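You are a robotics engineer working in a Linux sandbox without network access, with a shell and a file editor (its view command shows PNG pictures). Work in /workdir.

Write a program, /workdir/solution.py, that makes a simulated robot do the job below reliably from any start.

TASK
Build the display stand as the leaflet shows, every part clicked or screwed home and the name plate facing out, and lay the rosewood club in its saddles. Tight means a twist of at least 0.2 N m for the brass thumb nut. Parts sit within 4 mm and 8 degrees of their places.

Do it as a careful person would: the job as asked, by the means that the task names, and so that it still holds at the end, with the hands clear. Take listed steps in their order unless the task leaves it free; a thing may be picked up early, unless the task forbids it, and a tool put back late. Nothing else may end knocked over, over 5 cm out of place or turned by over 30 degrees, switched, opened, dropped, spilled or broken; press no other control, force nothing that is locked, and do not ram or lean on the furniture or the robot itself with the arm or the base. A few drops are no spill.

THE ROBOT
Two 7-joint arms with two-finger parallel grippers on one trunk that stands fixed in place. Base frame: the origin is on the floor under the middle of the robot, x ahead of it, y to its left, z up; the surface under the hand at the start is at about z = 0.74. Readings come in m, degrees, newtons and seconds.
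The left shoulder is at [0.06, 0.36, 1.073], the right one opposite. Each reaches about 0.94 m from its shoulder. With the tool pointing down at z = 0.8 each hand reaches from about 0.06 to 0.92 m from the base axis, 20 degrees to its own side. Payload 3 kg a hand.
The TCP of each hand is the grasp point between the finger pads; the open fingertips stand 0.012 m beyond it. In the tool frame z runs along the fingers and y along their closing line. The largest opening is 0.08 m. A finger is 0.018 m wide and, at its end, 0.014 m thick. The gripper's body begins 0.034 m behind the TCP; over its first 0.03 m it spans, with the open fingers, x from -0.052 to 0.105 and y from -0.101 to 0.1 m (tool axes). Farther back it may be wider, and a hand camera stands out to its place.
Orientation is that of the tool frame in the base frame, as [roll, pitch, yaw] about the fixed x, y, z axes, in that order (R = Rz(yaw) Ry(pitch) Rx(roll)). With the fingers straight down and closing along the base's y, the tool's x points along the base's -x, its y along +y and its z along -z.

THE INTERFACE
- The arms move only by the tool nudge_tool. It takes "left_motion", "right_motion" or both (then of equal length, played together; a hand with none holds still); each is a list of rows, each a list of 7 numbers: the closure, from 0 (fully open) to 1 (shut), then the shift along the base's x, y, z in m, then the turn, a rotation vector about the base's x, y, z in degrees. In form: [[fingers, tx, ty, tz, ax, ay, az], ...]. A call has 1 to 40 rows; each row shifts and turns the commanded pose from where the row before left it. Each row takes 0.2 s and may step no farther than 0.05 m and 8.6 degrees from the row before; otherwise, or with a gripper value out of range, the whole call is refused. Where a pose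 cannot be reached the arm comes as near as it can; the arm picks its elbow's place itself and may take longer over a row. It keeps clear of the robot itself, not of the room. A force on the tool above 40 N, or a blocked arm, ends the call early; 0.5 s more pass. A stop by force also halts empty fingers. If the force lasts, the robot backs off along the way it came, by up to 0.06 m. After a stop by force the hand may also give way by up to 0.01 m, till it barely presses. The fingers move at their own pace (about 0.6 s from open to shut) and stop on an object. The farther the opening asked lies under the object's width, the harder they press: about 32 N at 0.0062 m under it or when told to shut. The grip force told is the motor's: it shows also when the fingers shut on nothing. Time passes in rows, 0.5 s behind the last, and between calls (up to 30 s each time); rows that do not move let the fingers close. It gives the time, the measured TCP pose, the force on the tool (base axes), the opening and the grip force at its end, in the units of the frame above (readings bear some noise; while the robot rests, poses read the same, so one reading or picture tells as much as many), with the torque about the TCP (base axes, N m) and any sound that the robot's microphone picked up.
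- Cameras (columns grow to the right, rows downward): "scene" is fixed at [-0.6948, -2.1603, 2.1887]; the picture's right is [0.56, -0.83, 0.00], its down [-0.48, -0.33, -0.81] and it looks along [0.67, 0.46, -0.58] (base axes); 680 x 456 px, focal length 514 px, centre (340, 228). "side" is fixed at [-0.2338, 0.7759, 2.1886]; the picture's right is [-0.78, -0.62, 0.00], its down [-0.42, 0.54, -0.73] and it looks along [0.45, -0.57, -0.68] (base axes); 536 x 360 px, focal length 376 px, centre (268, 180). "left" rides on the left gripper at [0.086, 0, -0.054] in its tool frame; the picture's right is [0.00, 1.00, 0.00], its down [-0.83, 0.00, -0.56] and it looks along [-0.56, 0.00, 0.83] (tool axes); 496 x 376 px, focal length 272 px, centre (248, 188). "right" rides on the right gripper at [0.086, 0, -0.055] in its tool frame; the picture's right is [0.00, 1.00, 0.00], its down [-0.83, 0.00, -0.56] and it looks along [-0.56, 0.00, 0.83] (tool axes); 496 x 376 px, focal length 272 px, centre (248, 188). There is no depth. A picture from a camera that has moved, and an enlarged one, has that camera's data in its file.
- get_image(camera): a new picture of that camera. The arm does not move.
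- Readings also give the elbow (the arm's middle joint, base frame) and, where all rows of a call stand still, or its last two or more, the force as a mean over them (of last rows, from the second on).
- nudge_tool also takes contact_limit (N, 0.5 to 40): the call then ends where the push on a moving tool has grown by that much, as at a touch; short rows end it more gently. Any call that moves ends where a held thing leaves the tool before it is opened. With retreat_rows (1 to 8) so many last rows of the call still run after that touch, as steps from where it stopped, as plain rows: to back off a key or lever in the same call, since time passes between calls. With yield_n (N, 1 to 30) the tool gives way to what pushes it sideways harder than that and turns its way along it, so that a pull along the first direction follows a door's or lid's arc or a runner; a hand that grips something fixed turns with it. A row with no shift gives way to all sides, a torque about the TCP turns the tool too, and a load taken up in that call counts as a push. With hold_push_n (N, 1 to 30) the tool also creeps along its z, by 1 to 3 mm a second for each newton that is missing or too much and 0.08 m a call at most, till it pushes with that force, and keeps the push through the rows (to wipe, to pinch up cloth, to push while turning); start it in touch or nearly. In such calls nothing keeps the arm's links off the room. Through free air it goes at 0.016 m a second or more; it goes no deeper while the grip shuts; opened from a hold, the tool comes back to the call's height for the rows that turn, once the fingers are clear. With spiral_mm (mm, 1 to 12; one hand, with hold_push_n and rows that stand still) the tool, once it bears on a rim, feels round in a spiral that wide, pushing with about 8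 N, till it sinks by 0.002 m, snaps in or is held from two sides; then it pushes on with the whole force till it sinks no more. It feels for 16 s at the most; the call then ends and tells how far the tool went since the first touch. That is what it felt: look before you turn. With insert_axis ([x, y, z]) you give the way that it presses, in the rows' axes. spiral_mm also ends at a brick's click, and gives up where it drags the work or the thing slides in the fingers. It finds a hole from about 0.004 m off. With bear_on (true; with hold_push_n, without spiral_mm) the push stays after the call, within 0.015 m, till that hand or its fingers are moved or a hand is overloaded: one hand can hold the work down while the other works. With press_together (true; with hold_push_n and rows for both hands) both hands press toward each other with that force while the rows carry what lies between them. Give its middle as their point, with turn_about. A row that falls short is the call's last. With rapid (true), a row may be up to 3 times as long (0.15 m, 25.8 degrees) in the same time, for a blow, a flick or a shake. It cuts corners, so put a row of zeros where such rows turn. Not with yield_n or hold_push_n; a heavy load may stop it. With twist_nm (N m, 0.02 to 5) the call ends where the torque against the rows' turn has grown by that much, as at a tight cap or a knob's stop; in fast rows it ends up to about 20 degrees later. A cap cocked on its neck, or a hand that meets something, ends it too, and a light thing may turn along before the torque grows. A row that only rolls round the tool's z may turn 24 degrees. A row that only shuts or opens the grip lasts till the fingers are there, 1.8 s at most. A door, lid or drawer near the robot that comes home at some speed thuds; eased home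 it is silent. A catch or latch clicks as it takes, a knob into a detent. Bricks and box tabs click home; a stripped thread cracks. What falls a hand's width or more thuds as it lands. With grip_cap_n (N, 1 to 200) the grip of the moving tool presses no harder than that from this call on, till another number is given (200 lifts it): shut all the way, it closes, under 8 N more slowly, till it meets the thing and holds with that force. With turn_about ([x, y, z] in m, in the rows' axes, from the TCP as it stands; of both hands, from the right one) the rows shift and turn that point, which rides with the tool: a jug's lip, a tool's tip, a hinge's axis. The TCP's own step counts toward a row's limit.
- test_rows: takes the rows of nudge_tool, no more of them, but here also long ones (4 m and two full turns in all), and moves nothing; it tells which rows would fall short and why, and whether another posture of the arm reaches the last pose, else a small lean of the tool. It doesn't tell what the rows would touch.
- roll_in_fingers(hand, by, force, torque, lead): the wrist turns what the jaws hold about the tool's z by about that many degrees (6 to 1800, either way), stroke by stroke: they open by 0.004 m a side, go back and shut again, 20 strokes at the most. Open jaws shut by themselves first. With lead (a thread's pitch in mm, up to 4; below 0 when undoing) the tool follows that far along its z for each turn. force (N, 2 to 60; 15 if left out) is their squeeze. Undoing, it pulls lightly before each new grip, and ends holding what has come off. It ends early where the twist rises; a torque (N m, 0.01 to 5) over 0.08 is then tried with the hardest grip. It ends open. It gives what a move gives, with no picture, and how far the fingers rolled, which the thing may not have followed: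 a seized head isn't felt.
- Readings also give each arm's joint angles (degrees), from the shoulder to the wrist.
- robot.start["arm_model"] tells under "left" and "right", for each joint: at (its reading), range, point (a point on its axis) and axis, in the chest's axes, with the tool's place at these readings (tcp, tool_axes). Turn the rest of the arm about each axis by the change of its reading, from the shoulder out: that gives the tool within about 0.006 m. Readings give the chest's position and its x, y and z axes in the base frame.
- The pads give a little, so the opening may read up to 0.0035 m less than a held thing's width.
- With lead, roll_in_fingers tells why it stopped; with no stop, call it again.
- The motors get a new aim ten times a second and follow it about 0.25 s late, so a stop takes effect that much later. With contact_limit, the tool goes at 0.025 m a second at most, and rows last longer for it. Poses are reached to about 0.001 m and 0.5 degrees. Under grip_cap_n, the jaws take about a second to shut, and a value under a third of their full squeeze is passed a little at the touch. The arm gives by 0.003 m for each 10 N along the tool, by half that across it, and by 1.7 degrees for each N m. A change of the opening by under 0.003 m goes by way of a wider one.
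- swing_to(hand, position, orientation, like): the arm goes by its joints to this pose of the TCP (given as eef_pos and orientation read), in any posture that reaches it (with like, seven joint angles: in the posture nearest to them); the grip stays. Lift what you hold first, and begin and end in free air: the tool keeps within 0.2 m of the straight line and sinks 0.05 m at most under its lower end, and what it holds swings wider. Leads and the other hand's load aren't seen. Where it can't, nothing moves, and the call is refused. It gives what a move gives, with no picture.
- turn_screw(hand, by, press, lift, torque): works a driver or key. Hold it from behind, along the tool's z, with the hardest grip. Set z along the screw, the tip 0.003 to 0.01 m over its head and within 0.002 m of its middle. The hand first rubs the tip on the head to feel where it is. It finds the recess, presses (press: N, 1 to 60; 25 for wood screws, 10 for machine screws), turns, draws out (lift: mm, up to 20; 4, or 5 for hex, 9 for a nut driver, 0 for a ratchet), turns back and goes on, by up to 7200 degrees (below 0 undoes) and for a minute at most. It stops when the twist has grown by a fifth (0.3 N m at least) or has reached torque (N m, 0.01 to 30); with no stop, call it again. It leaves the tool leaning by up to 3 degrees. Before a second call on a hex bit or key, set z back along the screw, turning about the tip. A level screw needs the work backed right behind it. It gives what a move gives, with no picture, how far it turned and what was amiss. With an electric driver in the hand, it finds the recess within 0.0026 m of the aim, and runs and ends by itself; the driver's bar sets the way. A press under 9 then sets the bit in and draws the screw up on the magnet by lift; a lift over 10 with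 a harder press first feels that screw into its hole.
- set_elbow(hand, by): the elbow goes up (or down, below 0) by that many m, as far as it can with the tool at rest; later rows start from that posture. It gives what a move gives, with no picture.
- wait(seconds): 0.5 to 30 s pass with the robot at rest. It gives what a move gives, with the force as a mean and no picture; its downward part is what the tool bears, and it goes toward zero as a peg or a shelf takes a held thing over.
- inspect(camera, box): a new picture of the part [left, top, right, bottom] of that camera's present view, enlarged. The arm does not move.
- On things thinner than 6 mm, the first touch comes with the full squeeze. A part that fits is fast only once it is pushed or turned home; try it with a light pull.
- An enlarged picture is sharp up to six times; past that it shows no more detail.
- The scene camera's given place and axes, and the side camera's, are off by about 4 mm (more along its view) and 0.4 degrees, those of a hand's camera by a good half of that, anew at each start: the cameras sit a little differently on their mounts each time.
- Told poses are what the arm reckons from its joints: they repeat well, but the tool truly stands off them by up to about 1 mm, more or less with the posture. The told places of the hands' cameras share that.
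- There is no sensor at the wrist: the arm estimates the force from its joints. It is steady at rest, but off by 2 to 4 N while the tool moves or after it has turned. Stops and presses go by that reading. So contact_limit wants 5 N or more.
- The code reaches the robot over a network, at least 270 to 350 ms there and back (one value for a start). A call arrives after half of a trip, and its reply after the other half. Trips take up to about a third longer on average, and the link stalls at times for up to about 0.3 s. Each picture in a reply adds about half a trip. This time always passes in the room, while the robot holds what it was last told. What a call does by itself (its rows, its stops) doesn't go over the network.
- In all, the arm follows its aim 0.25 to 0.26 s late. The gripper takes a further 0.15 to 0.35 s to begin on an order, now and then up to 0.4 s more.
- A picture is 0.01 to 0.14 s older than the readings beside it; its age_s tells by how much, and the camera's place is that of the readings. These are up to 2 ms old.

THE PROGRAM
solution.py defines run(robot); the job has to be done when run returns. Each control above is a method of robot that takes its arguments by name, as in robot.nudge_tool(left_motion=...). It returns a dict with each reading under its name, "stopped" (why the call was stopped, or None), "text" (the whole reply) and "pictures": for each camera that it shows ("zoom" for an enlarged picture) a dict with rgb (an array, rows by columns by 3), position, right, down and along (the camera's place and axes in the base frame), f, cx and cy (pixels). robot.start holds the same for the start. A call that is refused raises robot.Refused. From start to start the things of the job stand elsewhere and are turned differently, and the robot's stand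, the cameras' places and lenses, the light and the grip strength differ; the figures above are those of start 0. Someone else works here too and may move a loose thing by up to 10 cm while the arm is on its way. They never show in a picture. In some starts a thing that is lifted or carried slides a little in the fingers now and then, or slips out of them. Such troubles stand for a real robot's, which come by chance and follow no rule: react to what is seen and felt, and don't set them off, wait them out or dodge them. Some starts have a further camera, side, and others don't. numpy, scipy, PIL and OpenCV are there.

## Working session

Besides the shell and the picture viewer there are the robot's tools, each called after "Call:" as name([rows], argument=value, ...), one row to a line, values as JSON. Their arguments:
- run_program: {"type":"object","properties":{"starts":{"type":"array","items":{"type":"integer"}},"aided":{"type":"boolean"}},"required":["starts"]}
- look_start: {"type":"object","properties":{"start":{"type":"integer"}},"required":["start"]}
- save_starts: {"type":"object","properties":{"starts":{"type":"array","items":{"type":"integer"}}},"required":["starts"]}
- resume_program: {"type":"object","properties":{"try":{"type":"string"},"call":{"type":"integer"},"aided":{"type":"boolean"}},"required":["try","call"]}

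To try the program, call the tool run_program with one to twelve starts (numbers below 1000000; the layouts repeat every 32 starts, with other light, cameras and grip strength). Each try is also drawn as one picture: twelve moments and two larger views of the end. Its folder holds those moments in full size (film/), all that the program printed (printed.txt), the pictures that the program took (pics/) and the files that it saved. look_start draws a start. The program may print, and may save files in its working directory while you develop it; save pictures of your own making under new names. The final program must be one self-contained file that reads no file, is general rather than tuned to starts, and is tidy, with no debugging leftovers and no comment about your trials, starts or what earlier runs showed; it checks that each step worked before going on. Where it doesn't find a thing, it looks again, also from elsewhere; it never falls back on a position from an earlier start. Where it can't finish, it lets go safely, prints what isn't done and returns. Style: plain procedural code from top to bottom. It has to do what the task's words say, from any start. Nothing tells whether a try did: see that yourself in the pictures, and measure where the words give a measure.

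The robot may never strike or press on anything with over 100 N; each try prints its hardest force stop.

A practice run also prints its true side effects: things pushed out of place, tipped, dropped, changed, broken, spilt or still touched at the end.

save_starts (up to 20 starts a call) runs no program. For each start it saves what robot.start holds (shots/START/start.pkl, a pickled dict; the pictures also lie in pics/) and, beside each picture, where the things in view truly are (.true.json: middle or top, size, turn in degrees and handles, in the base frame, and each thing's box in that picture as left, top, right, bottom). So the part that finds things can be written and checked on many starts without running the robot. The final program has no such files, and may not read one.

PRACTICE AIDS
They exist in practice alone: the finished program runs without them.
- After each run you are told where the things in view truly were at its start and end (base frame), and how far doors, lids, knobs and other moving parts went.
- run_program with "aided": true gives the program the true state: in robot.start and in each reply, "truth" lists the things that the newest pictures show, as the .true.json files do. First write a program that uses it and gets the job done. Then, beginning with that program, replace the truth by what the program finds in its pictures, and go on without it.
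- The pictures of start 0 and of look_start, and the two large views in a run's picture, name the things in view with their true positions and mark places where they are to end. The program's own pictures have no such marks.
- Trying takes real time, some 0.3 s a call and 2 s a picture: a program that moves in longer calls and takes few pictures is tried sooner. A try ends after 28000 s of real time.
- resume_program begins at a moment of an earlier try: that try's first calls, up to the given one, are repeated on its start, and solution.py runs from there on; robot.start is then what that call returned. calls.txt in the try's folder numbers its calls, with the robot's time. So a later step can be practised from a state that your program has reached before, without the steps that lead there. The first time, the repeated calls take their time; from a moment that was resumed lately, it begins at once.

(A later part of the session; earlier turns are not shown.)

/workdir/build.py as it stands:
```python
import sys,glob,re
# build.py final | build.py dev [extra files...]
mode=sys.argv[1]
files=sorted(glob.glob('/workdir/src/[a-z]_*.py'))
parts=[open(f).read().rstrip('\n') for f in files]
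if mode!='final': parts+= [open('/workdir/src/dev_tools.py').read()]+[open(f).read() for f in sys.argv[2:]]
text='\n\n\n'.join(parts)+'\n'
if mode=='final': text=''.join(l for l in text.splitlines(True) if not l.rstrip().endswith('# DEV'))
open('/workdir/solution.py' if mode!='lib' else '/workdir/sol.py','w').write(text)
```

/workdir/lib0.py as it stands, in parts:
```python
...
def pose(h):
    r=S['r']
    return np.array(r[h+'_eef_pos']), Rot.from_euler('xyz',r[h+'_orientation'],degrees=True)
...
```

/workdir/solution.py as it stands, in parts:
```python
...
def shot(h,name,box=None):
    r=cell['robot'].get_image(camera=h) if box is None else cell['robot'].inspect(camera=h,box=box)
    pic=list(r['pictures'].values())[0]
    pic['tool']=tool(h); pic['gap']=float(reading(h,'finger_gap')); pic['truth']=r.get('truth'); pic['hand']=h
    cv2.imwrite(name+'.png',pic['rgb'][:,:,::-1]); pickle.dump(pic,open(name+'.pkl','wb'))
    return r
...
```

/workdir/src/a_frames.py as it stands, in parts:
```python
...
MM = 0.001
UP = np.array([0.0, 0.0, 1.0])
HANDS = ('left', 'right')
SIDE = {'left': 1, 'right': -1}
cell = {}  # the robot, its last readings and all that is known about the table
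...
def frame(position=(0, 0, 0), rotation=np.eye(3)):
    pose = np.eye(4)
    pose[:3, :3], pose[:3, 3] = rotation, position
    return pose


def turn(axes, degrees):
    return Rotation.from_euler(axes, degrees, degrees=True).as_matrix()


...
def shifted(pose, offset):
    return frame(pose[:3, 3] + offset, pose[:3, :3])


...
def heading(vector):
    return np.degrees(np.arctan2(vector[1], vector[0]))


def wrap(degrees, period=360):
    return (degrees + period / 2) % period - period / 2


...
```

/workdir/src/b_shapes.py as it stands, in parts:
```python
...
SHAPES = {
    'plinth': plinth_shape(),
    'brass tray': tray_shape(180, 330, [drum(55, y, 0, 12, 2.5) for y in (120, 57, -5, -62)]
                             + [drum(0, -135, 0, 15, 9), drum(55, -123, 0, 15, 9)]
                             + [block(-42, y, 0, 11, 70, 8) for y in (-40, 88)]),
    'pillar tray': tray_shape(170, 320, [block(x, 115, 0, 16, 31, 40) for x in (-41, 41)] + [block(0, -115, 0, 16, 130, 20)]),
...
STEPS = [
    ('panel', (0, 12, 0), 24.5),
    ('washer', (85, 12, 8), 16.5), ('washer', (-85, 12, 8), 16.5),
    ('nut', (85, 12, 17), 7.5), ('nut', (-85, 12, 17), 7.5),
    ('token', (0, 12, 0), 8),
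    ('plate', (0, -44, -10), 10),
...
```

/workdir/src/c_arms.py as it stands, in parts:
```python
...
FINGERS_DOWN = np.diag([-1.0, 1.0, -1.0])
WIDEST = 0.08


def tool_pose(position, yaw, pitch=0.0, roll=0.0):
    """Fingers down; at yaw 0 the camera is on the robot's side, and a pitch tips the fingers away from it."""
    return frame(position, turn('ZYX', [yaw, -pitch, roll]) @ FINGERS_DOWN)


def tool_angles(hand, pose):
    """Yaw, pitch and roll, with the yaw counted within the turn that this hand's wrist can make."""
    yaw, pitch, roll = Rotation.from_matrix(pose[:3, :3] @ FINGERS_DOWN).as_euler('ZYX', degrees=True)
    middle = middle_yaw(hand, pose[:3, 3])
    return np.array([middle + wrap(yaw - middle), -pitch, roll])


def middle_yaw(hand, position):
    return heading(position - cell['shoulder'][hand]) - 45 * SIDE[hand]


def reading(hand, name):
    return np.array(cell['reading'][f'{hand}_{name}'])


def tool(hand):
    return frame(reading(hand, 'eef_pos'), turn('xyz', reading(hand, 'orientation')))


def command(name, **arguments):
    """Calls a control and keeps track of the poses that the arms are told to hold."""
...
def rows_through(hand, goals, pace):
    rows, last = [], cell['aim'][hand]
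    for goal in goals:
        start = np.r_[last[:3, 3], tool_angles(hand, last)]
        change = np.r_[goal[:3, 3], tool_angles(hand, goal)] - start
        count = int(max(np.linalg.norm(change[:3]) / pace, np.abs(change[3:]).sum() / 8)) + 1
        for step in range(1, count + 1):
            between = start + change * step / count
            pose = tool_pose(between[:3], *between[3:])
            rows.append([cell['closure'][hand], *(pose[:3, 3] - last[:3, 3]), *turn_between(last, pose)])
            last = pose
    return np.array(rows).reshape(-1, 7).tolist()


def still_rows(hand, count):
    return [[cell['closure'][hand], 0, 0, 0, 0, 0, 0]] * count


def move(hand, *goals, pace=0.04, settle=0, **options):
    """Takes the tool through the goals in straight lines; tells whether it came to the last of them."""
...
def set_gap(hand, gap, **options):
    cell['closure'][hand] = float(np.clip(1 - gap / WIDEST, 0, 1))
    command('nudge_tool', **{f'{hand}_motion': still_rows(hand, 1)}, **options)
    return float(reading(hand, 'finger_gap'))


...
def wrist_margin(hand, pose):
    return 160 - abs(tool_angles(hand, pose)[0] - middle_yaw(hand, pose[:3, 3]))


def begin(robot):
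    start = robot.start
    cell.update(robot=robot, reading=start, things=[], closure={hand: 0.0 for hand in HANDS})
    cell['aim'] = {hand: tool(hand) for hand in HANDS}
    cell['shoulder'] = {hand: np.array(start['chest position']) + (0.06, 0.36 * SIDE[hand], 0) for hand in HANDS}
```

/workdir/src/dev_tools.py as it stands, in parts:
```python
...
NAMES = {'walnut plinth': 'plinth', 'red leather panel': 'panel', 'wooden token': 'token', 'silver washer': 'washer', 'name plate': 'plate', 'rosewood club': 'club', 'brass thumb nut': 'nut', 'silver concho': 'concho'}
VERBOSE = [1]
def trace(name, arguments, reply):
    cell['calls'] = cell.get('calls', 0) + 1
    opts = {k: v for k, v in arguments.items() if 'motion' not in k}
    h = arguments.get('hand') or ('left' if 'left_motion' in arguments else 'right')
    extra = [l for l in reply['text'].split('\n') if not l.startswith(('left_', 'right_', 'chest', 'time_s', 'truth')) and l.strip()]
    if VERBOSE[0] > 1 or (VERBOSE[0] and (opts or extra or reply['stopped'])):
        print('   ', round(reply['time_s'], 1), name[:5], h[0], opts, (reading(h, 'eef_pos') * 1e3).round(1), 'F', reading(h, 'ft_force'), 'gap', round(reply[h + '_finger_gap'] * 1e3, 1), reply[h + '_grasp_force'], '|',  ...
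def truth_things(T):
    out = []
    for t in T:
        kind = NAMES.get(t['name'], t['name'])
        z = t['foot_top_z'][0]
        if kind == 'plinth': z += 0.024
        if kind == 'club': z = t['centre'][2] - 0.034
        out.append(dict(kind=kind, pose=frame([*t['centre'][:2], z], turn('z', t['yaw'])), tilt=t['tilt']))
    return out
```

View /workdir/m.png

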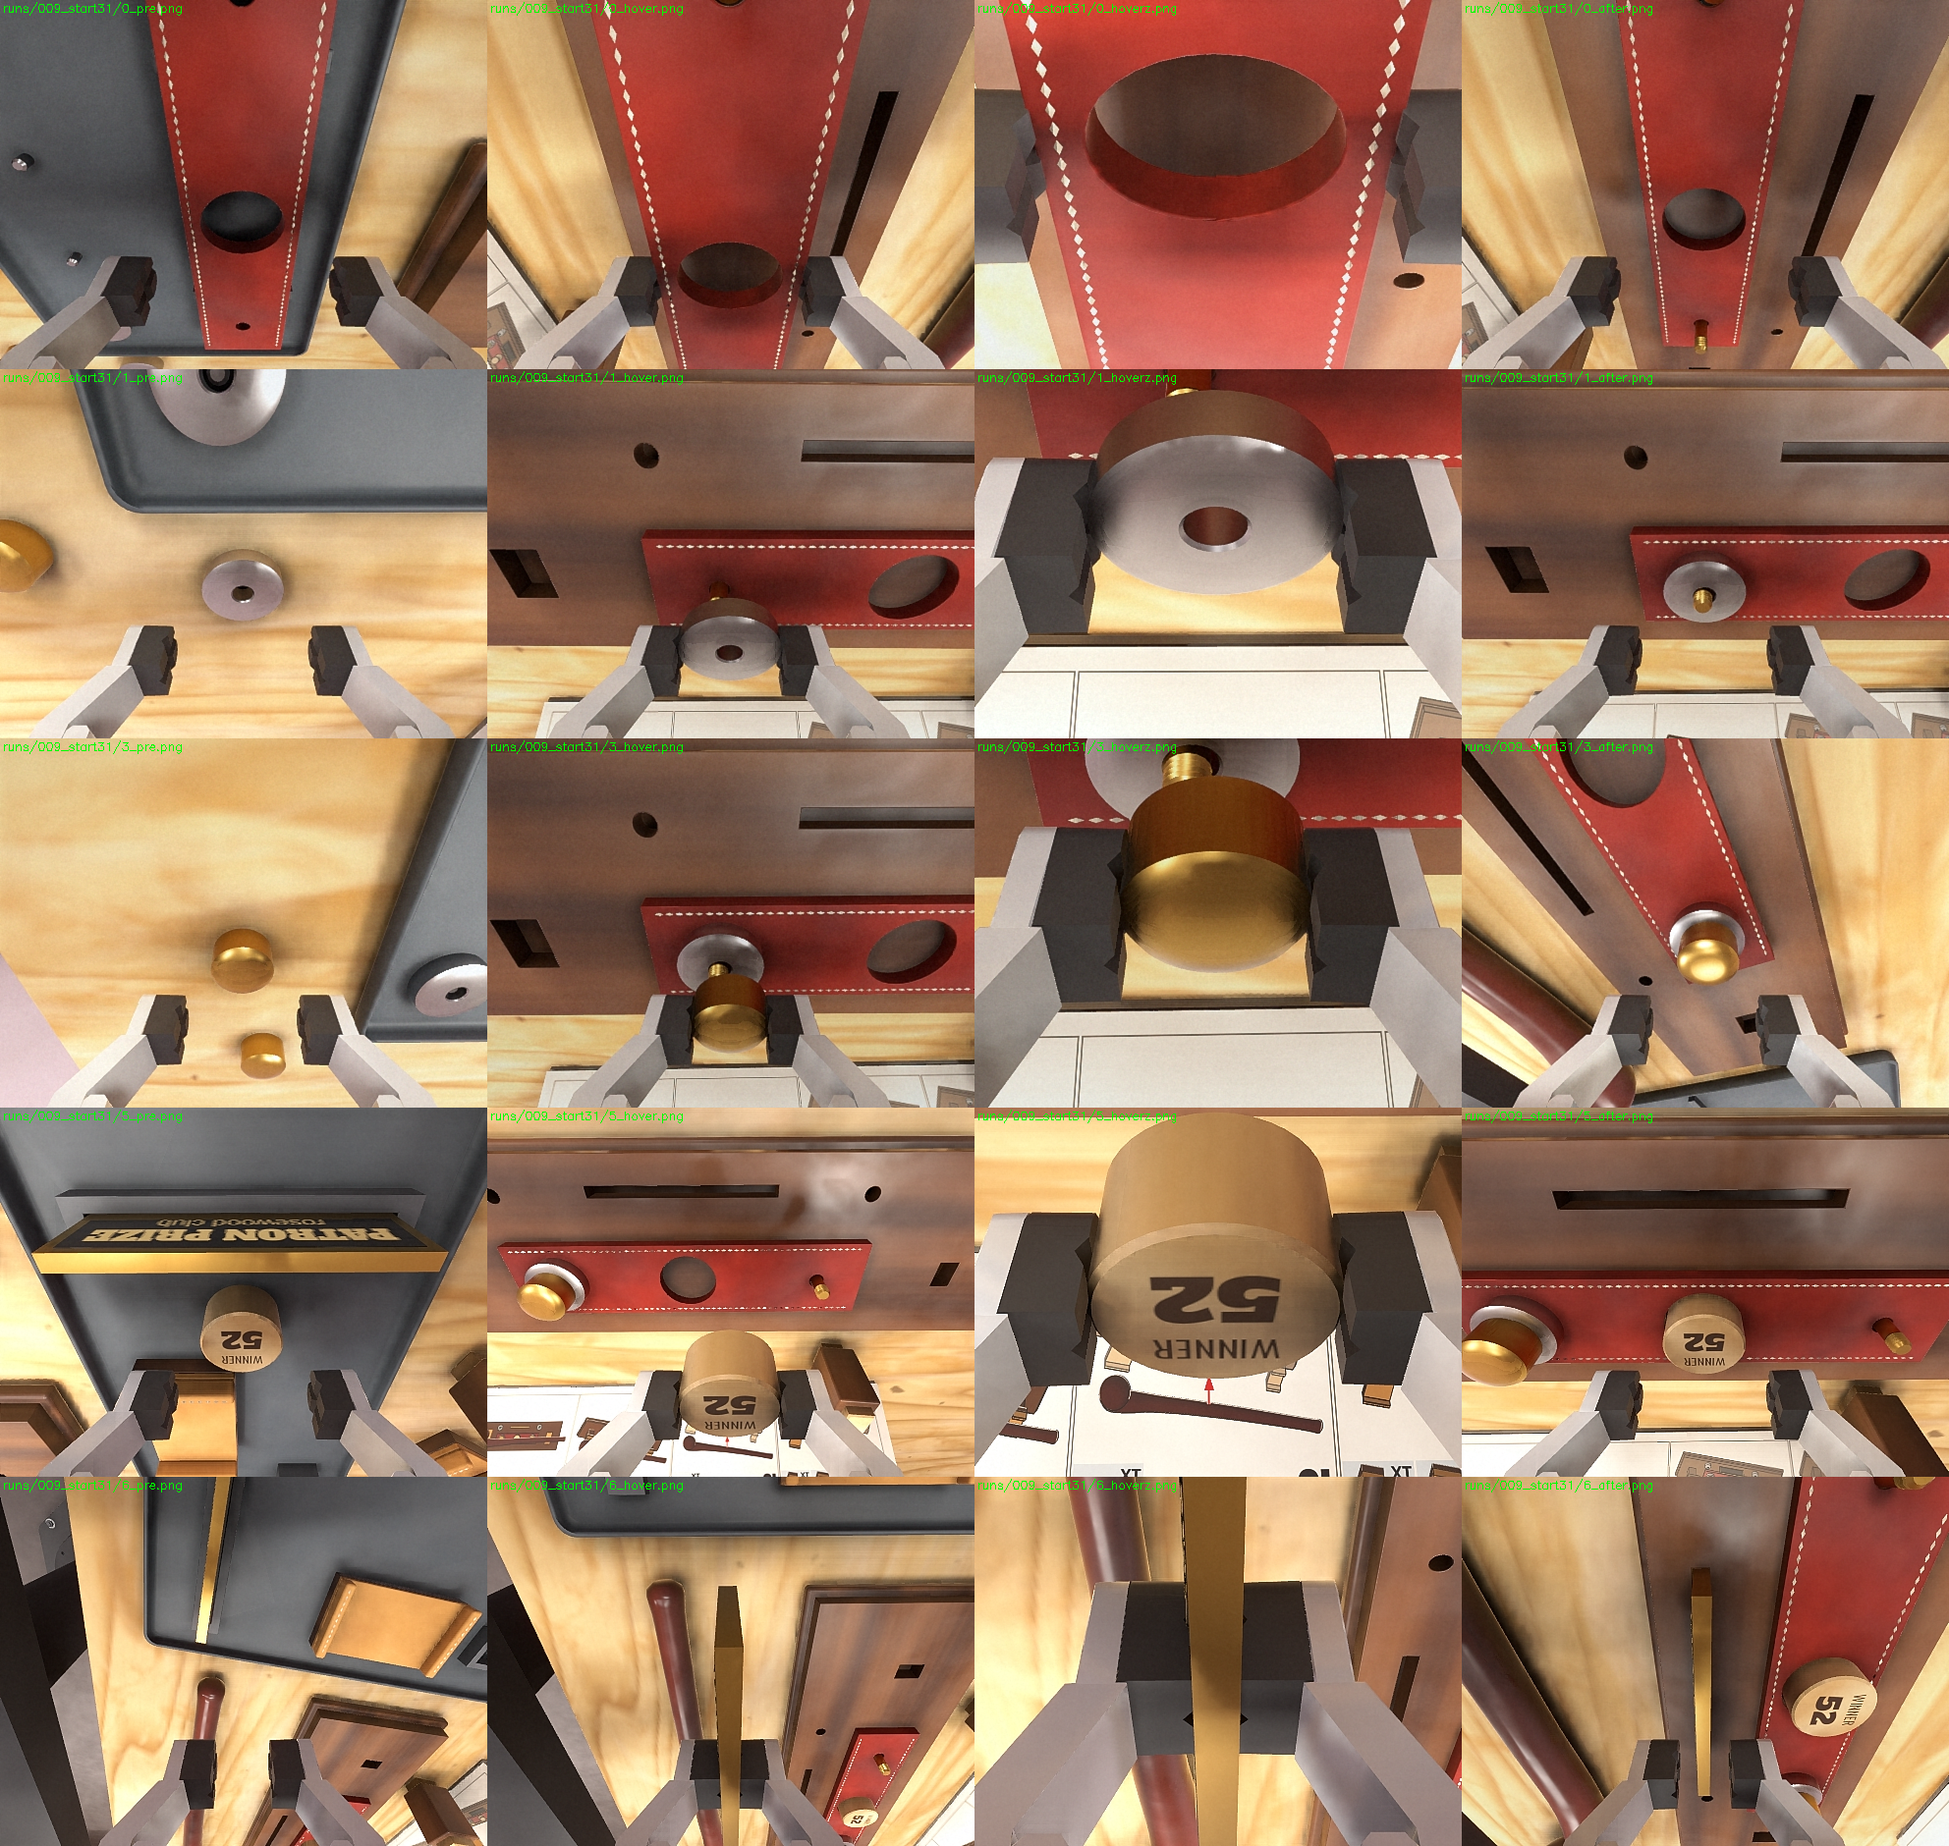

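```bash
cd /workdir && python - <<'EOF'
import re
s=open('src/dev_tools.py').read()
a=s.index("    extra = ["); b=s.index("def truth_things")
s=s[:a]+'''    known = ('eef_pos', 'orientation', 'ft_force', 'wrist_torque', 'finger_gap', 'grasp_force', 'joint angles', 'elbow', 'chest position', 'chest axes', 'time_s', 'truth', 'stops so far')
    extra = [l for l in reply['text'].split('\\n') if l.strip() and not l.split(':')[0].endswith(known) and 'joints allow' not in l]
    extra = ' '.join(extra).replace('the force on the tool changed by as much as was asked', 'TOUCH').replace("; the commanded pose now lies on the row's line, as far along as the tool got", '').replace('; the commanded pose is now the measured one', '')
    if VERBOSE[0] > 1 or (VERBOSE[0] and (opts or extra or reply['stopped'])):
        print('   ', round(reply['time_s'], 1), name[:5], h[0], ' '.join(f'{k[:6]}={np.round(v, 3) if k != "hand" else ""}' for k, v in opts.items()), (reading(h, 'eef_pos') * 1e3).round(1), 'F', reading(h, 'ft_force'), 'gap', round(reply[h + '_finger_gap'] * 1e3, 1), '|', extra[:330])
'''+s[b:]
s+='''def shot(h, name, box=None):
    r = cell['robot'].get_image(camera=h) if box is None else cell['robot'].inspect(camera=h, box=box)
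    pic = list(r['pictures'].values())[0]
    pic['tool'] = tool(h); pic['gap'] = float(reading(h, 'finger_gap')); pic['truth'] = r.get('truth'); pic['hand'] = h
    cv2.imwrite(name + '.png', pic['rgb'][:, :, ::-1]); pickle.dump(pic, open(name + '.pkl', 'wb'))
    return r
'''
open('src/dev_tools.py','w').write(s)
s=open('src/c_arms.py').read()
s=s.replace('''def tool_angles(hand, pose):
    """Yaw, pitch and roll, with the yaw counted within the turn that this hand's wrist can make."""
    yaw, pitch, roll = Rotation.from_matrix(pose[:3, :3] @ FINGERS_DOWN).as_euler('ZYX', degrees=True)
    middle = middle_yaw(hand, pose[:3, 3])
    return np.array([middle + wrap(yaw - middle), -pitch, roll])


def middle_yaw(hand, position):
    return heading(position - cell['shoulder'][hand]) - 45 * SIDE[hand]
''','''def tool_angles(hand, pose, wrist=WRIST_MIDDLE):
    """Yaw, pitch and roll, with the yaw counted within the turn that keeps the last joint nearest to wrist."""
    yaw, pitch, roll = Rotation.from_matrix(pose[:3, :3] @ FINGERS_DOWN).as_euler('ZYX', degrees=True)
    expected = yaw_at(hand, pose, wrist)
    return np.array([expected + wrap(yaw - expected), -pitch, roll])


def yaw_at(hand, pose, wrist):
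    return heading(pose[:3, 3] - cell['shoulder'][hand]) + wrist * SIDE[hand]
''').replace("WIDEST = 0.08\n","WIDEST = 0.08\nWRIST_MIDDLE = -45\n")
s=s.replace('''    rows, last = [], cell['aim'][hand]
    for goal in goals:
        start = np.r_[last[:3, 3], tool_angles(hand, last)]
        change''','''    rows, last = [], cell['aim'][hand]
    start = np.r_[last[:3, 3], tool_angles(hand, last, reading(hand, 'joint angles')[6])]
    for goal in goals:
        change''').replace('''            last = pose
''','''            last = pose
        start = start + change
''').replace("abs(tool_angles(hand, pose)[0] - middle_yaw(hand, pose[:3, 3]))","abs(tool_angles(hand, pose)[0] - yaw_at(hand, pose, WRIST_MIDDLE))")
open('src/c_arms.py','w').write(s)
EOF
cat > t_mech.py <<'EOF'
def at(p,z): q=p.copy(); q[2,3]=z; return q
def run(robot):
    begin(robot)
    things=truth_things(robot.start['truth'])
    plinth=[t for t in things if t['kind']=='plinth'][0]['pose']
    park={h:tool_pose((0.38,0.45*SIDE[h],1.05),0) for h in HANDS}
    for h in HANDS: move(h,park[h])
    last='right'
    for k,(kind,foot,depth) in enumerate(STEPS):
        print('STEP',k,kind)
        m=SHAPES[kind]
        t=[t for t in things if t['kind']==kind and not t.get('used')][0]; t['used']=True
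        h='left' if t['pose'][1,3]>0.05 else 'right'
        if h!=last: move(last,at(tool(last),1.0),park[last]); last=h
        seat=plinth@frame(np.array(foot)*MM)
        key=list(m['widths'])[-1 if 'large' in kind else 0]; w=m['widths'][key]*MM
        G=tool_pose((*np.array(m.get('handle',(0,0)))*MM,m['grip']*MM),key)
        src=t['pose']
        if m['period']==0: src=frame(src[:3,3],turn('z',{2:45,4:90}.get(k,0))); seat=frame(seat[:3,3],turn('z',0))
        if m['period']==180:
            F=frame(rotation=turn('z',180))
            src=max((src,src@F),key=lambda p:wrist_margin(h,p@G)); seat=max((seat,seat@F),key=lambda p:wrist_margin(h,p@G))
        if kind=='club': G=G@frame(rotation=turn('z',180))
        g=src@G; s=seat@G
        cell['closure'][h]=1-min(0.08,w+0.010)/0.08
        move(h,at(g,0.88),shifted(g,UP*0.04),settle=3); shot(h,f'{k}_pre')
        move(h,g,pace=0.01,contact_limit=8)
        set_gap(h,0); print('gap',reading(h,'finger_gap'))
        hi=max(0.88,s[2,3]+0.04)
        move(h,at(g,hi),at(s,hi),shifted(s,UP*(depth*MM+0.008)),settle=3)
        shot(h,f'{k}_hover'); shot(h,f'{k}_hoverz',[148,225,348,376])
        togo=lambda:print('    left to go',((tool(h)[:3,3]-s[:3,3])*1e3).round(1))
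        move(h,shifted(s,-UP*0.006),pace=0.004,contact_limit=6); togo()
        if tool(h)[2,3]-s[2,3]>0.004 and kind!='club':
            command('nudge_tool',**{h+'_motion':still_rows(h,3)},hold_push_n=8 if kind!='nut' else 6,spiral_mm=3); togo(); cell['aim'][h]=tool(h)
        if kind=='nut':
            for i in range(4):
                r=command('roll_in_fingers',hand=h,by=1800,force=20,torque=0.3,lead=1.5); togo()
                if r['stopped'] or 'twist' in r['text']: break
        elif kind!='club':
            for f in(10,18,28):
                r=command('nudge_tool',**{h+'_motion':still_rows(h,8)},hold_push_n=f); togo()
            if k==0: print(r['text'][:1500],r.keys())
            cell['aim'][h]=tool(h)
            move(h,shifted(tool(h),UP*0.002),settle=3); print('    pull',reading(h,'ft_force')); togo()
            move(h,shifted(tool(h),-UP*0.002))
        set_gap(h,w+0.012)
        move(h,shifted(tool(h),UP*0.035),settle=3)
        r=shot(h,f'{k}_after'); print([(t['name'],t['centre'],t['yaw'],t['tilt'],t['foot_top_z']) for t in r['truth'] if NAMES.get(t['name'],t['name']) in(kind,'plinth')])
        plinth=[t for t in truth_things(r['truth']) if t['kind']=='plinth'][0]['pose']
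        move(h,at(tool(h),hi))
EOF
python build.py dev t_mech.py && python -c "import solution"
```

```text
(no output)
```

Call:
run_program(starts=[31], aided=true)

```text
start 31: the program ran to its end; ended at 869 s after 247 calls; force stops 2, the hardest at 40 N; side effects: none; picture: runs/010_start31/film.png
truly, at the start (base frame, m): walnut plinth middle [0.52, -0.048, 0.764], turned -90.0 degrees; red leather panel middle [0.483, -0.38, 0.755], turned 0.0 degrees; wooden token middle [0.393, 0.302, 0.755], turned -90.0 degrees; silver washer middle [0.664, -0.468, 0.744], turned 24.0 degrees; name plate middle [0.343, 0.302, 0.764], turned -90.0 degrees; silver washer middle [0.583, -0.474, 0.748], turned -90.0 degrees; rosewood club middle [0.351, -0.059, 0.774], turned -89.0 degrees; slim pillar middle [0.434, 0.437, 0.777], turned -104.0 degrees; brass thumb nut middle [0.566, -0.574, 0.748], turned -78.0 degrees; brass thumb nut middle [0.644, -0.563, 0.748], turned 179.0 degrees; silver concho middle [0.272, -0.421, 0.753], turned -144.0 degrees; stout pillar middle [0.634, 0.072, 0.777], turned 83.0 degrees; small saddle middle [0.536, 0.471, 0.752], turned 145.0 degrees; silver concho middle [0.427, -0.541, 0.753], turned -86.0 degrees; large saddle middle [0.473, 0.27, 0.756], turned -90.0 degrees; brass tray middle [0.458, -0.422, 0.747], turned -90.0 degrees
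truly, at the end (base frame, m): walnut plinth middle [0.514, -0.053, 0.764], turned -90.0 degrees; red leather panel middle [0.527, -0.053, 0.768], turned 90.0 degrees; wooden token middle [0.526, -0.052, 0.775], turned -82.0 degrees; silver washer middle [0.527, -0.139, 0.776], turned 5.0 degrees; silver washer middle [0.526, 0.032, 0.776], turned -134.0 degrees; rosewood club middle [0.583, -0.019, 0.786], turned -105.0 degrees; slim pillar middle [0.526, 0.122, 0.79], turned -90.0 degrees; brass thumb nut middle [0.527, -0.138, 0.789], turned 138.0 degrees; brass thumb nut middle [0.526, 0.032, 0.789], turned -52.0 degrees; silver concho middle [0.272, -0.421, 0.753], turned -144.0 degrees; stout pillar middle [0.645, -0.082, 0.76], turned 90.0 degrees; small saddle middle [0.526, 0.122, 0.832], turned 90.0 degrees; silver concho middle [0.472, 0.056, 0.768], turned -85.0 degrees; large saddle middle [0.487, -0.112, 0.782], turned 140.0 degrees; leaflet middle [0.777, -0.077, 0.873], turned -90.0 degrees; brass tray middle [0.458, -0.422, 0.747], turned -90.0 degrees
.7]
    826.4 nudge l hold_p=8 spiral=3 [510.6 -92.2 800.2] F [-0.3 -0.8  0.3] gap 55.4 | left_mean force: [-0.47, -0.72, 0.04] right_mean force: [0.21, 0.68, 1.59]
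    left to go [-15.4 135.8 -31.8]
    828.9 nudge l hold_p=10 [511.1 -92.7 797.6] F [-3.6 -0.1  9.8] gap 55.4 | left_mean force: [-2.77, -0.08, 9.06] right_mean force: [-0.14, 0.04, 1.88]
    left to go [-14.9 135.3 -34.4]
    831.3 nudge l hold_p=18 [510.7 -92.9 795.6] F [-2.6 -1.8 17.1] gap 55.4 | left_mean force: [-2.24, -1.82, 15.72] right_mean force: [-0.07, 0.05, 1.99]
    left to go [-15.3 135.1 -36.4]
    833.7 nudge l hold_p=28 [510.7 -93.  795.4] F [-4.8  1.  27.7] gap 55.4 | left_mean force: [-4.89, 0.97, 26.74] right_mean force: [-0.01, -0.07, 2.06]
    left to go [-15.3 135.  -36.6]
    835.3 nudge l  [510.5 -93.  795.5] F [-3.5  0.7 21.6] gap 55.4 | left_mean force: [-3.53, 0.68, 21.59] right_mean force: [-0.44, 0.09, 1.88]
    pull [-3.5  0.7 21.6]
    left to go [-15.5 135.  -36.5]
    838.9 nudge l  [510.2 -93.  795.8] F [ 0.7  0.1 -1.5] gap 68.6 | left_mean force: [0.82, 0.03, -0.81] right_mean force: [-1.01, 0.41, 2.44]
    840.5 nudge l  [510.6 -91.5 815.7] F [ 0.  -0.5 -1.5] gap 68.3 | left_mean force: [-0.01, -0.33, -1.63] right_mean force: [-1.47, 0.2, 2.55]
[('walnut plinth', [0.514, -0.053, 0.764], -90.0, 0, [0.74, 0.788]), ('large saddle', [0.5, -0.096, 0.791], 131.0, 16, [0.764, 0.817])]
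STEP 13 club
    852.7 nudge r  [ 372.8 -153.2  795.1] F [0.1 2.3 3. ] gap 40.0 | left_mean force: [0.66, -2.25, -2.68] right_mean force: [-0.23, 2.22, 2.79]
    855.6 nudge r contac=8 [ 372.8 -153.1  755. ] F [-0.3  0.  -0.7] gap 40.0 | 
    857.1 nudge r  [ 372.8 -153.3  755. ] F [-0.2 -0.4 -0.7] gap 33.0 | left_mean force: [0.59, -2.84, -3.25] right_mean force: [-0.12, -0.14, -0.72]
gap 0.033
    860.6 nudge r  [ 542.8 -124.8  866. ] F [-0.1  0.6 -4.7] gap 33.0 | left_mean force: [-0.28, -0.77, -3.11] right_mean force: [0.08, 0.72, -4.69]
    864.0 nudge r contac=6 [ 543.  -123.9  841. ] F [ 0.5 -1.3 -3.7] gap 33.0 | 
    left to go [ 0.1  0.6 -7. ]
    865.5 nudge r  [ 543.  -123.8  841.1] F [ 0.3 -0.5  0.5] gap 42.0 | left_mean force: [-0.67, -0.76, -2.64] right_mean force: [0.28, -0.71, -0.76]
    867.1 nudge r  [ 542.7 -124.1  875. ] F [-0.1 -1.   0.6] gap 42.0 | left_mean force: [-0.34, -0.93, -2.28] right_mean force: [-0.24, -1.03, 1.0]
[('walnut plinth', [0.514, -0.053, 0.764], -90.0, 0, [0.74, 0.788]), ('rosewood club', [0.583, -0.019, 0.786], -105.0, 15, [0.726, 0.846])]
```

```bash
cd /workdir; cut -c1-330 runs/010_start31/printed.txt | head -120
```

```text
STEP 0 panel
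    7.7 nudge r  [ 482.6 -380.   804.2] F [-0.7 -0.4 -1.2] gap 61.9 | left_mean force: [0.05, 0.17, -0.61] right_mean force: [-0.49, -0.61, -1.07]
    11.0 nudge r contac=8 [ 483.4 -380.   765.1] F [0.1 0.2 2.3] gap 61.9 | stopped in row 5 (right hand): TOUCH
    13.0 nudge r  [ 483.4 -379.9  765.2] F [-0.3 -0.1  1.6] gap 51.0 | left_mean force: [-0.1, 0.66, -0.86] right_mean force: [-0.25, 0.02, 1.77]
gap 0.051
    17.8 nudge r  [532.2 -47.7 809.2] F [0.  0.9 1.7] gap 51.0 | left_mean force: [-1.33, -0.43, 0.52] right_mean force: [0.4, 0.97, 1.37]
    21.7 nudge r contac=6 [532.4 -47.2 778.2] F [ 0.5  1.1 -0.8] gap 51.0 | stopped in row 10 (right hand): TOUCH
    left to go [0.4 0.8 1.5]
    24.2 nudge r hold_p=10 [533. -47. 778.] F [-0.8 -0.6  8.5] gap 51.0 | left_mean force: [-1.51, -0.79, 0.54] right_mean force: [-0.75, -0.04, 8.62]
    left to go [1.  1.  1.3]
    26.6 nudge r hold_p=18 [533.1 -47.  777.9] F [-3.6 -2.2 16.8] gap 51.0 | left_mean force: [-1.19, -0.34, 0.28] right_mean force: [-3.21, -2.43, 16.81]
    left to go [1.1 1.  1.2]
    29.2 nudge r hold_p=28 [533.1 -46.9 777.8] F [-7.8 -4.8 28. ] gap 51.0 | left_mean force: [-1.18, -0.56, -0.34] right_mean force: [-7.09, -4.54, 26.36]
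    left to go [1.1 1.1 1.1]
time_s: 29.2
left_eef_pos: [0.3785, 0.4503, 1.0502]
left_orientation: [180.0, 0.0, -179.9]
left_ft_force: [-1.0, -0.8, -0.2]
left_mean force: [-1.18, -0.56, -0.34]
left_wrist_torque: [0.16, -0.03, -0.25]
left_finger_gap: 0.0801
left_grasp_force: 0.1
left_joint angles: [10.6, -42.2, -25.1, 157.0, -18.5, 63.7, -0.1]
left_elbow: [-0.0881, 0.423, 1.357]
right_eef_pos: [0.5331, -0.0469, 0.7778]
right_orientation: [-179.9, 0.1, -90.0]
right_ft_force: [-7.8, -4.8, 28.0]
right_mean force: [-7.09, -4.54, 26.36]
right_wrist_torque: [0.12, 0.33, 0.26]
right_finger_gap: 0.051
right_grasp_force: 43.3
right_joint angles: [17.1, 33.8, 15.0, 121.4, -18.5, 26.9, -43.7]
right_elbow: [0.2847, -0.2681, 1.2909]
right joints allow a turn about the tool's z of: [210.0, -190.0]
chest position: [-0.0006, -0.0001, 1.0729]
chest axes: [[1.0, 0.0, 0.0006], [0.0, 1.0, 0.0001], [-0.0006, -0.0001, 1.0]] dict_keys(['stopped', 'text', 'time_s', 'left_eef_pos', 'left_orientation', 'left_ft_force', 'left_mean force', 'left_wrist_torque', 'left_finger_gap', 'left_grasp_force', 'left_joint angles', 'left_elbow', 'right_eef_pos', 'right_orientation', 'right_
    30.4 nudge r  [533.1 -47.  777.9] F [ 0.1  1.  -1. ] gap 51.0 | stopped in row 2 (right hand): the force on the tool passed its limit at 40 N (the readings are from after the stop)
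    pull [ 0.1  1.  -1. ]
    left to go [1.1 1.  1.2]
    33.5 nudge r  [533.1 -47.  777.7] F [-0.2  0.8 -0.1] gap 63.8 | left_mean force: [0.05, -0.95, 0.15] right_mean force: [-0.11, 1.16, -0.08]
    35.2 nudge r  [533.4 -47.2 810.6] F [-0.3 -0.1 -0.7] gap 63.8 | left_mean force: [-1.42, -0.92, 0.08] right_mean force: [-0.33, -0.08, -0.41]
[('walnut plinth', [0.52, -0.048, 0.764], -90.0, 0, [0.74, 0.788]), ('red leather panel', [0.533, -0.047, 0.768], 90.0, 0, [0.764, 0.772])]
STEP 1 washer
    41.4 nudge r  [ 663.9 -468.   792.8] F [-0.2 -1.2 -1.8] gap 45.9 | left_mean force: [-1.09, -0.64, 0.43] right_mean force: [0.22, -1.4, -1.73]
    44.6 nudge r contac=8 [ 664.1 -468.   753. ] F [-0.2  0.7  0.4] gap 45.9 | 
    46.5 nudge r  [ 663.9 -468.   752.6] F [-0.3  0.5  0.3] gap 34.7 | left_mean force: [-0.29, -0.31, 0.88] right_mean force: [-0.22, 0.58, 0.32]
gap 0.0347
    51.2 nudge r  [ 532.1 -133.6  809. ] F [ 0.6  0.4 -0.1] gap 34.7 | left_mean force: [-0.05, 0.28, 0.16] right_mean force: [1.07, 0.49, -0.02]
    54.7 nudge r contac=6 [ 532.3 -133.2  784.8] F [-0.4  0.1 -0.6] gap 34.7 | stopped in row 8 (right hand): TOUCH
    left to go [ 0.3 -0.2  0.1]
    57.1 nudge r hold_p=10 [ 532.6 -133.   784.8] F [-2.4 -0.6 10.6] gap 34.7 | left_mean force: [0.29, -0.29, 0.17] right_mean force: [-3.13, -1.27, 9.69]
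    left to go [0.6 0.  0.1]
    59.6 nudge r hold_p=18 [ 532.7 -133.   784.8] F [-5.1 -1.9 17.6] gap 34.7 | left_mean force: [0.33, -0.3, -0.12] right_mean force: [-4.98, -1.77, 17.0]
    left to go [0.7 0.  0.1]
    62.1 nudge r hold_p=28 [ 532.8 -132.9  784. ] F [-8.8 -3.  27.8] gap 34.7 | left_mean force: [-0.31, -0.2, 0.23] right_mean force: [-8.42, -3.04, 26.86]
    left to go [ 0.8  0.1 -0.7]
    63.3 nudge r  [ 533.2 -133.1  784. ] F [-1.3 -0.6  0.1] gap 34.7 | stopped in row 2 (right hand): the force on the tool passed its limit at 40 N (the readings are from after the stop)
    pull [-1.3 -0.6  0.1]
    left to go [ 1.2 -0.1 -0.7]
    66.2 nudge r  [ 533.2 -133.4  784.1] F [-1.  -1.1 -0.6] gap 47.9 | left_mean force: [-0.15, 0.83, 0.48] right_mean force: [-1.07, -1.03, -0.28]
    67.8 nudge r  [ 533.9 -133.3  817.4] F [-0.3  0.5 -0.1] gap 47.9 | left_mean force: [0.06, 1.25, 0.6] right_mean force: [-0.19, 0.27, -0.06]
[('walnut plinth', [0.52, -0.048, 0.764], -90.0, 0, [0.74, 0.788]), ('silver washer', [0.533, -0.133, 0.776], 6.0, 0, [0.772, 0.781]), ('silver washer', [0.583, -0.474, 0.748], -90.0, 0, [0.744, 0.753])]
STEP 2 washer
    73.4 nudge r  [ 583.  -473.8  796. ] F [-1.   0.6  1. ] gap 45.9 | left_mean force: [-1.11, -0.54, 1.18] right_mean force: [-0.99, 0.61, 0.68]
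    76.4 nudge r contac=8 [ 582.9 -473.4  756.2] F [ 1.8 -0.5 -0.3] gap 45.9 | 
    78.2 nudge r  [ 582.7 -473.4  756.1] F [ 2.  -0.6 -0.4] gap 34.2 | left_mean force: [-0.43, -2.06, 0.19] right_mean force: [2.02, -0.59, -0.41]
gap 0.0342
    83.4 nudge r  [532.   37.1 808.7] F [ 1.  -0.8 -0.9] gap 34.2 | left_mean force: [-0.15, -0.69, 0.42] right_mean force: [1.22, -0.87, -0.99]
    87.1 nudge r contac=6 [532.2  37.1 784.2] F [-0.2 -1.7  1.6] gap 34.2 | stopped in row 8 (right hand): TOUCH
    left to go [ 0.2  0.1 -0.5]
    89.5 nudge r hold_p=10 [532.3  37.2 784.1] F [-3.2 -4.3 10.3] gap 34.2 | left_mean force: [0.63, -0.39, 0.14] right_mean force: [-2.86, -4.05, 9.37]
    left to go [ 0.3  0.2 -0.6]
    91.9 nudge r hold_p=18 [532.4  37.2 784.1] F [-5.7 -6.4 16.8] gap 34.2 | left_mean force: [-0.07, -0.03, 0.16] right_mean force: [-5.78, -6.6, 17.16]
    left to go [ 0.4  0.2 -0.6]
    94.4 nudge r hold_p=28 [532.6  37.2 784.1] F [-9.3 -9.9 27.2] gap 34.2 | left_mean force: [-0.55, 0.39, 0.41] right_mean force: [-9.25, -9.72, 26.93]
    left to go [ 0.6  0.2 -0.6]
    96.0 nudge r  [533.2  37.7 784. ] F [-4.2 -8.  23. ] gap 34.2 | left_mean force: [-0.14, 0.38, 1.34] right_mean force: [-4.36, -8.07, 23.0]
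    pull [-4.2 -8.  23. ]
    left to go [ 1.2  0.7 -0.7]
    99.5 nudge r  [533.1  37.7 784.1] F [ 0.6 -2.7  0.3] gap 48.2 | left_mean force: [-0.31, 0.37, 1.47] right_mean force: [0.52, -2.57, 0.68]
    101.2 nudge r  [531.7  37.6 806.9] F [ 0.2 -2.5  0.7] gap 48.2 | left_mean force: [-0.29, 1.0, 1.29] right_mean force: [-0.05, -2.85, 0.64]
[('walnut plinth', [0.521, -0.048, 0.764], -90.0, 0, [0.74, 0.788]), ('silver washer', [0.533, -0.133, 0.776], 6.0, 0, [0.772, 0.781]), ('silver washer', [0.533, 0.038, 0.776], -135.0, 0, [0.772, 0.781])]
STEP 3 nut
    108.2 nudge r  [ 565.6 -573.7  794. ] F [ 0.  -1.4  0.8] gap 37.0 | left_mean force: [0.04, -0.8, 1.0] right_mean force: [0.16, -1.38, 0.92]
    111.2 nudge r contac=8 [ 565.7 -573.7  753.9] F [-0.1  0.3  0.2] gap 37.0 | 
    112.6 nudge r  [ 565.6 -573.7  753.6] F [-0.2  0.1  0.1] gap 25.8 | left_mean force: [-0.23, -0.71, 1.3] right_mean force: [-0.16, 0.06, 0.12]
gap 0.0258
    117.7 nudge r  [ 532.  -132.6  810.5] F [-1.1  0.  -0.4] gap 25.8 | left_mean force: [-0.65, -0.73, 0.23] right_mean force: [-0.7, 0.01, -0.69]
    120.3 nudge r contac=6 [ 532.1 -132.9  803.8] F [ 0.1 -0.4 -0.1] gap 25.8 | stopped in row 4 (right hand): TOUCH
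    left to go [-0.9  0.1  8.8]
    125.8 nudge r hold_p=6 spiral=3 [ 532.  -132.9  803.7] F [ 0.2 -0.5  0.8] gap 25.8 | left_mean force: [0.32, -0.65, 0.03] right_mean force: [-0.72, -0.34, 5.41] the right tool went since the first touch: [0.0, 0.0, 0.0] stopped in row 3 (right hand): it sank and bears again, or is held from two sides
    left to go [-1.   0.1  8.7]
    190.1 roll_ r hand= by=1800 force=20 torque=0.3 lead=1.5 [ 532.4 -132.9  800. ] F [ 0.6 -1.9 -3.3] gap 40.9 | left_mean force: [0.24, -0.31, 0.7] right_mean force: [0.8, -1.77, -3.12] fingers rolled: 1010.0 strokes: 7
    left to go [-0.6  0.1  5. ]
    254.3 roll_ r hand= by=1800 force=20 torque=0.3 lead=1.5 [ 532.3 -133.9  797.3] F [ 0.7 -1.3 -2.7] gap 40.9 | left_mean force: [-0.22, 0.23, 1.42] right_mean force: [0.38, -1.33, -2.7] fingers rolled: 900.0 strokes: 6
    left to go [-0.7 -0.9  2.3]
    314.0 roll_ r hand= by=1800 force=20 torque=0.3 lead=1.5 [ 531.1 -134.9  799.1] F [ 0.9  1.1 -1.2] gap 40.6 | left_mean force: [-0.03, 0.27, 0.02] right_mean force: [0.94, 1.29, -1.1] fingers rolled: 461.0 strokes: 6 stopped: the twist at the wrist rose to the torque asked for
    left to go [-1.9 -1.9  4.1]
    315.7 nudge r  [ 531.1 -134.9  799.1] F [ 0.9  1.  -1.2] gap 39.5 | left_mean force: [0.17, 0.52, 0.21] right_mean force: [0.87, 1.06, -1.24]
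    317.4 nudge r  [ 530.9 -135.1  834.2] F [ 1.9 -0.5 -0.9] gap 39.5 | left_mean force: [0.22, -0.09, 0.0] right_mean force: [1.5, -0.57, -0.62]
[('walnut plinth', [0.519, -0.05, 0.764], -91.0, 0, [0.74, 0.788]), ('brass thumb nut', [0.53, -0.135, 0.789], 137.0, 0, [0.781, 0.798])]
STEP 4 nut
    323.6 nudge r  [ 643.1 -563.1  793.6] F [1.  2.8 0.7] gap 36.4 | left_mean force: [-1.49, 0.21, 0.38] right_mean force: [1.29, 2.85, 0.33]
    326.6 nudge r contac=8 [ 643.7 -562.9  753.6] F [ 0.  -0.7  0. ] gap 36.4 | 
    328.0 nudge r  [ 643.7 -562.9  753.7] F [-0.3 -0.5  0.3] gap 26.3 | left_mean force: [-1.28, -0.06, 0.38] right_mean force: [-0.1, -0.52, 0.28]
gap 0.0263
    333.9 nudge r  [531.8  34.9 810.4] F [ 0.9 -1.7 -3.1] gap 26.3 | left_mean force: [-0.05, -0.7, 0.7] right_mean force: [1.24, -1.63, -3.01]
    336.6 nudge r contac=6 [531.6  35.  801.5] F [ 0.4  0.3 -0.5] gap 26.3 | stopped in row 4 (right hand): TOUCH
    left to go [-0.9  0.2  6.5]
    354.0 nudge r hold_p=6 spiral=3 [527.5  33.9 800.7] F [ 1.   3.8 -4.6] gap 26.3 | left_mean force: [-0.51, -0.56, 0.85] right_mean force: [-0.65, -1.28, 4.04] the right tool went since the first touch: [-0.0039, -0.0012, -0.0007]
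    left to go [-5.  -0.9  5.7]
    419.2 roll_ r hand= by=1800 force=20 torque=0.3 lead=1.5 [526.   32.5 797.3] F [-1.6 -3.4 -0.7] gap 41.7 | left_mean force: [-0.52, -0.35, 0.41] right_mean force: [-1.7, -3.32, -0.74] fingers rolled: 990.0 strokes: 7
    left to go [-6.5 -2.3  2.3]
    483.2 roll_ r hand= by=1800 force=20 torque=0.3 lead=1.5 [525.5  32.7 795.6] F [-1.  -2.6 -2.4] gap 41.7 | left_mean force: [0.51, 0.34, 0.49] right_mean force: [-1.01, -2.94, -2.21] fingers rolled: 900.0 strokes: 6
    left to go [-7.  -2.1  0.6]
    521.1 roll_ r hand= by=1800 force=20 torque=0.3 lead=1.5 [525.8  31.8 795.7] F [-0.4  1.6  2.4] gap 42.0 | left_mean force: [-1.54, 0.59, 1.19] right_mean force: [-0.54, 1.6, 2.59] fingers rolled: 220.0 strokes: 4 stopped: the twist at the wrist rose to the torque asked for
    left to go [-6.7 -3.   0.7]
    522.6 nudge r  [525.8  31.8 795.7] F [-0.5  1.7  2.6] gap 39.2 | left_mean force: [-1.42, 0.67, 1.45] right_mean force: [-0.41, 1.61, 2.52]
    524.3 nudge r  [525.7  31.8 830.8] F [-1.   1.1  2.7] gap 39.2 | left_mean force: [-0.77, 0.28, 1.02] right_mean force: [-0.94, 0.78, 2.67]
[('walnut plinth', [0.514, -0.053, 0.764], -90.0, 0, [0.74, 0.788]), ('brass thumb nut', [0.526, -0.138, 0.789], 138.0, 0, [0.781, 0.798]), ('brass thumb nut', [0.526, 0.032, 0.789], -52.0, 0, [0.781, 0.798])]
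```

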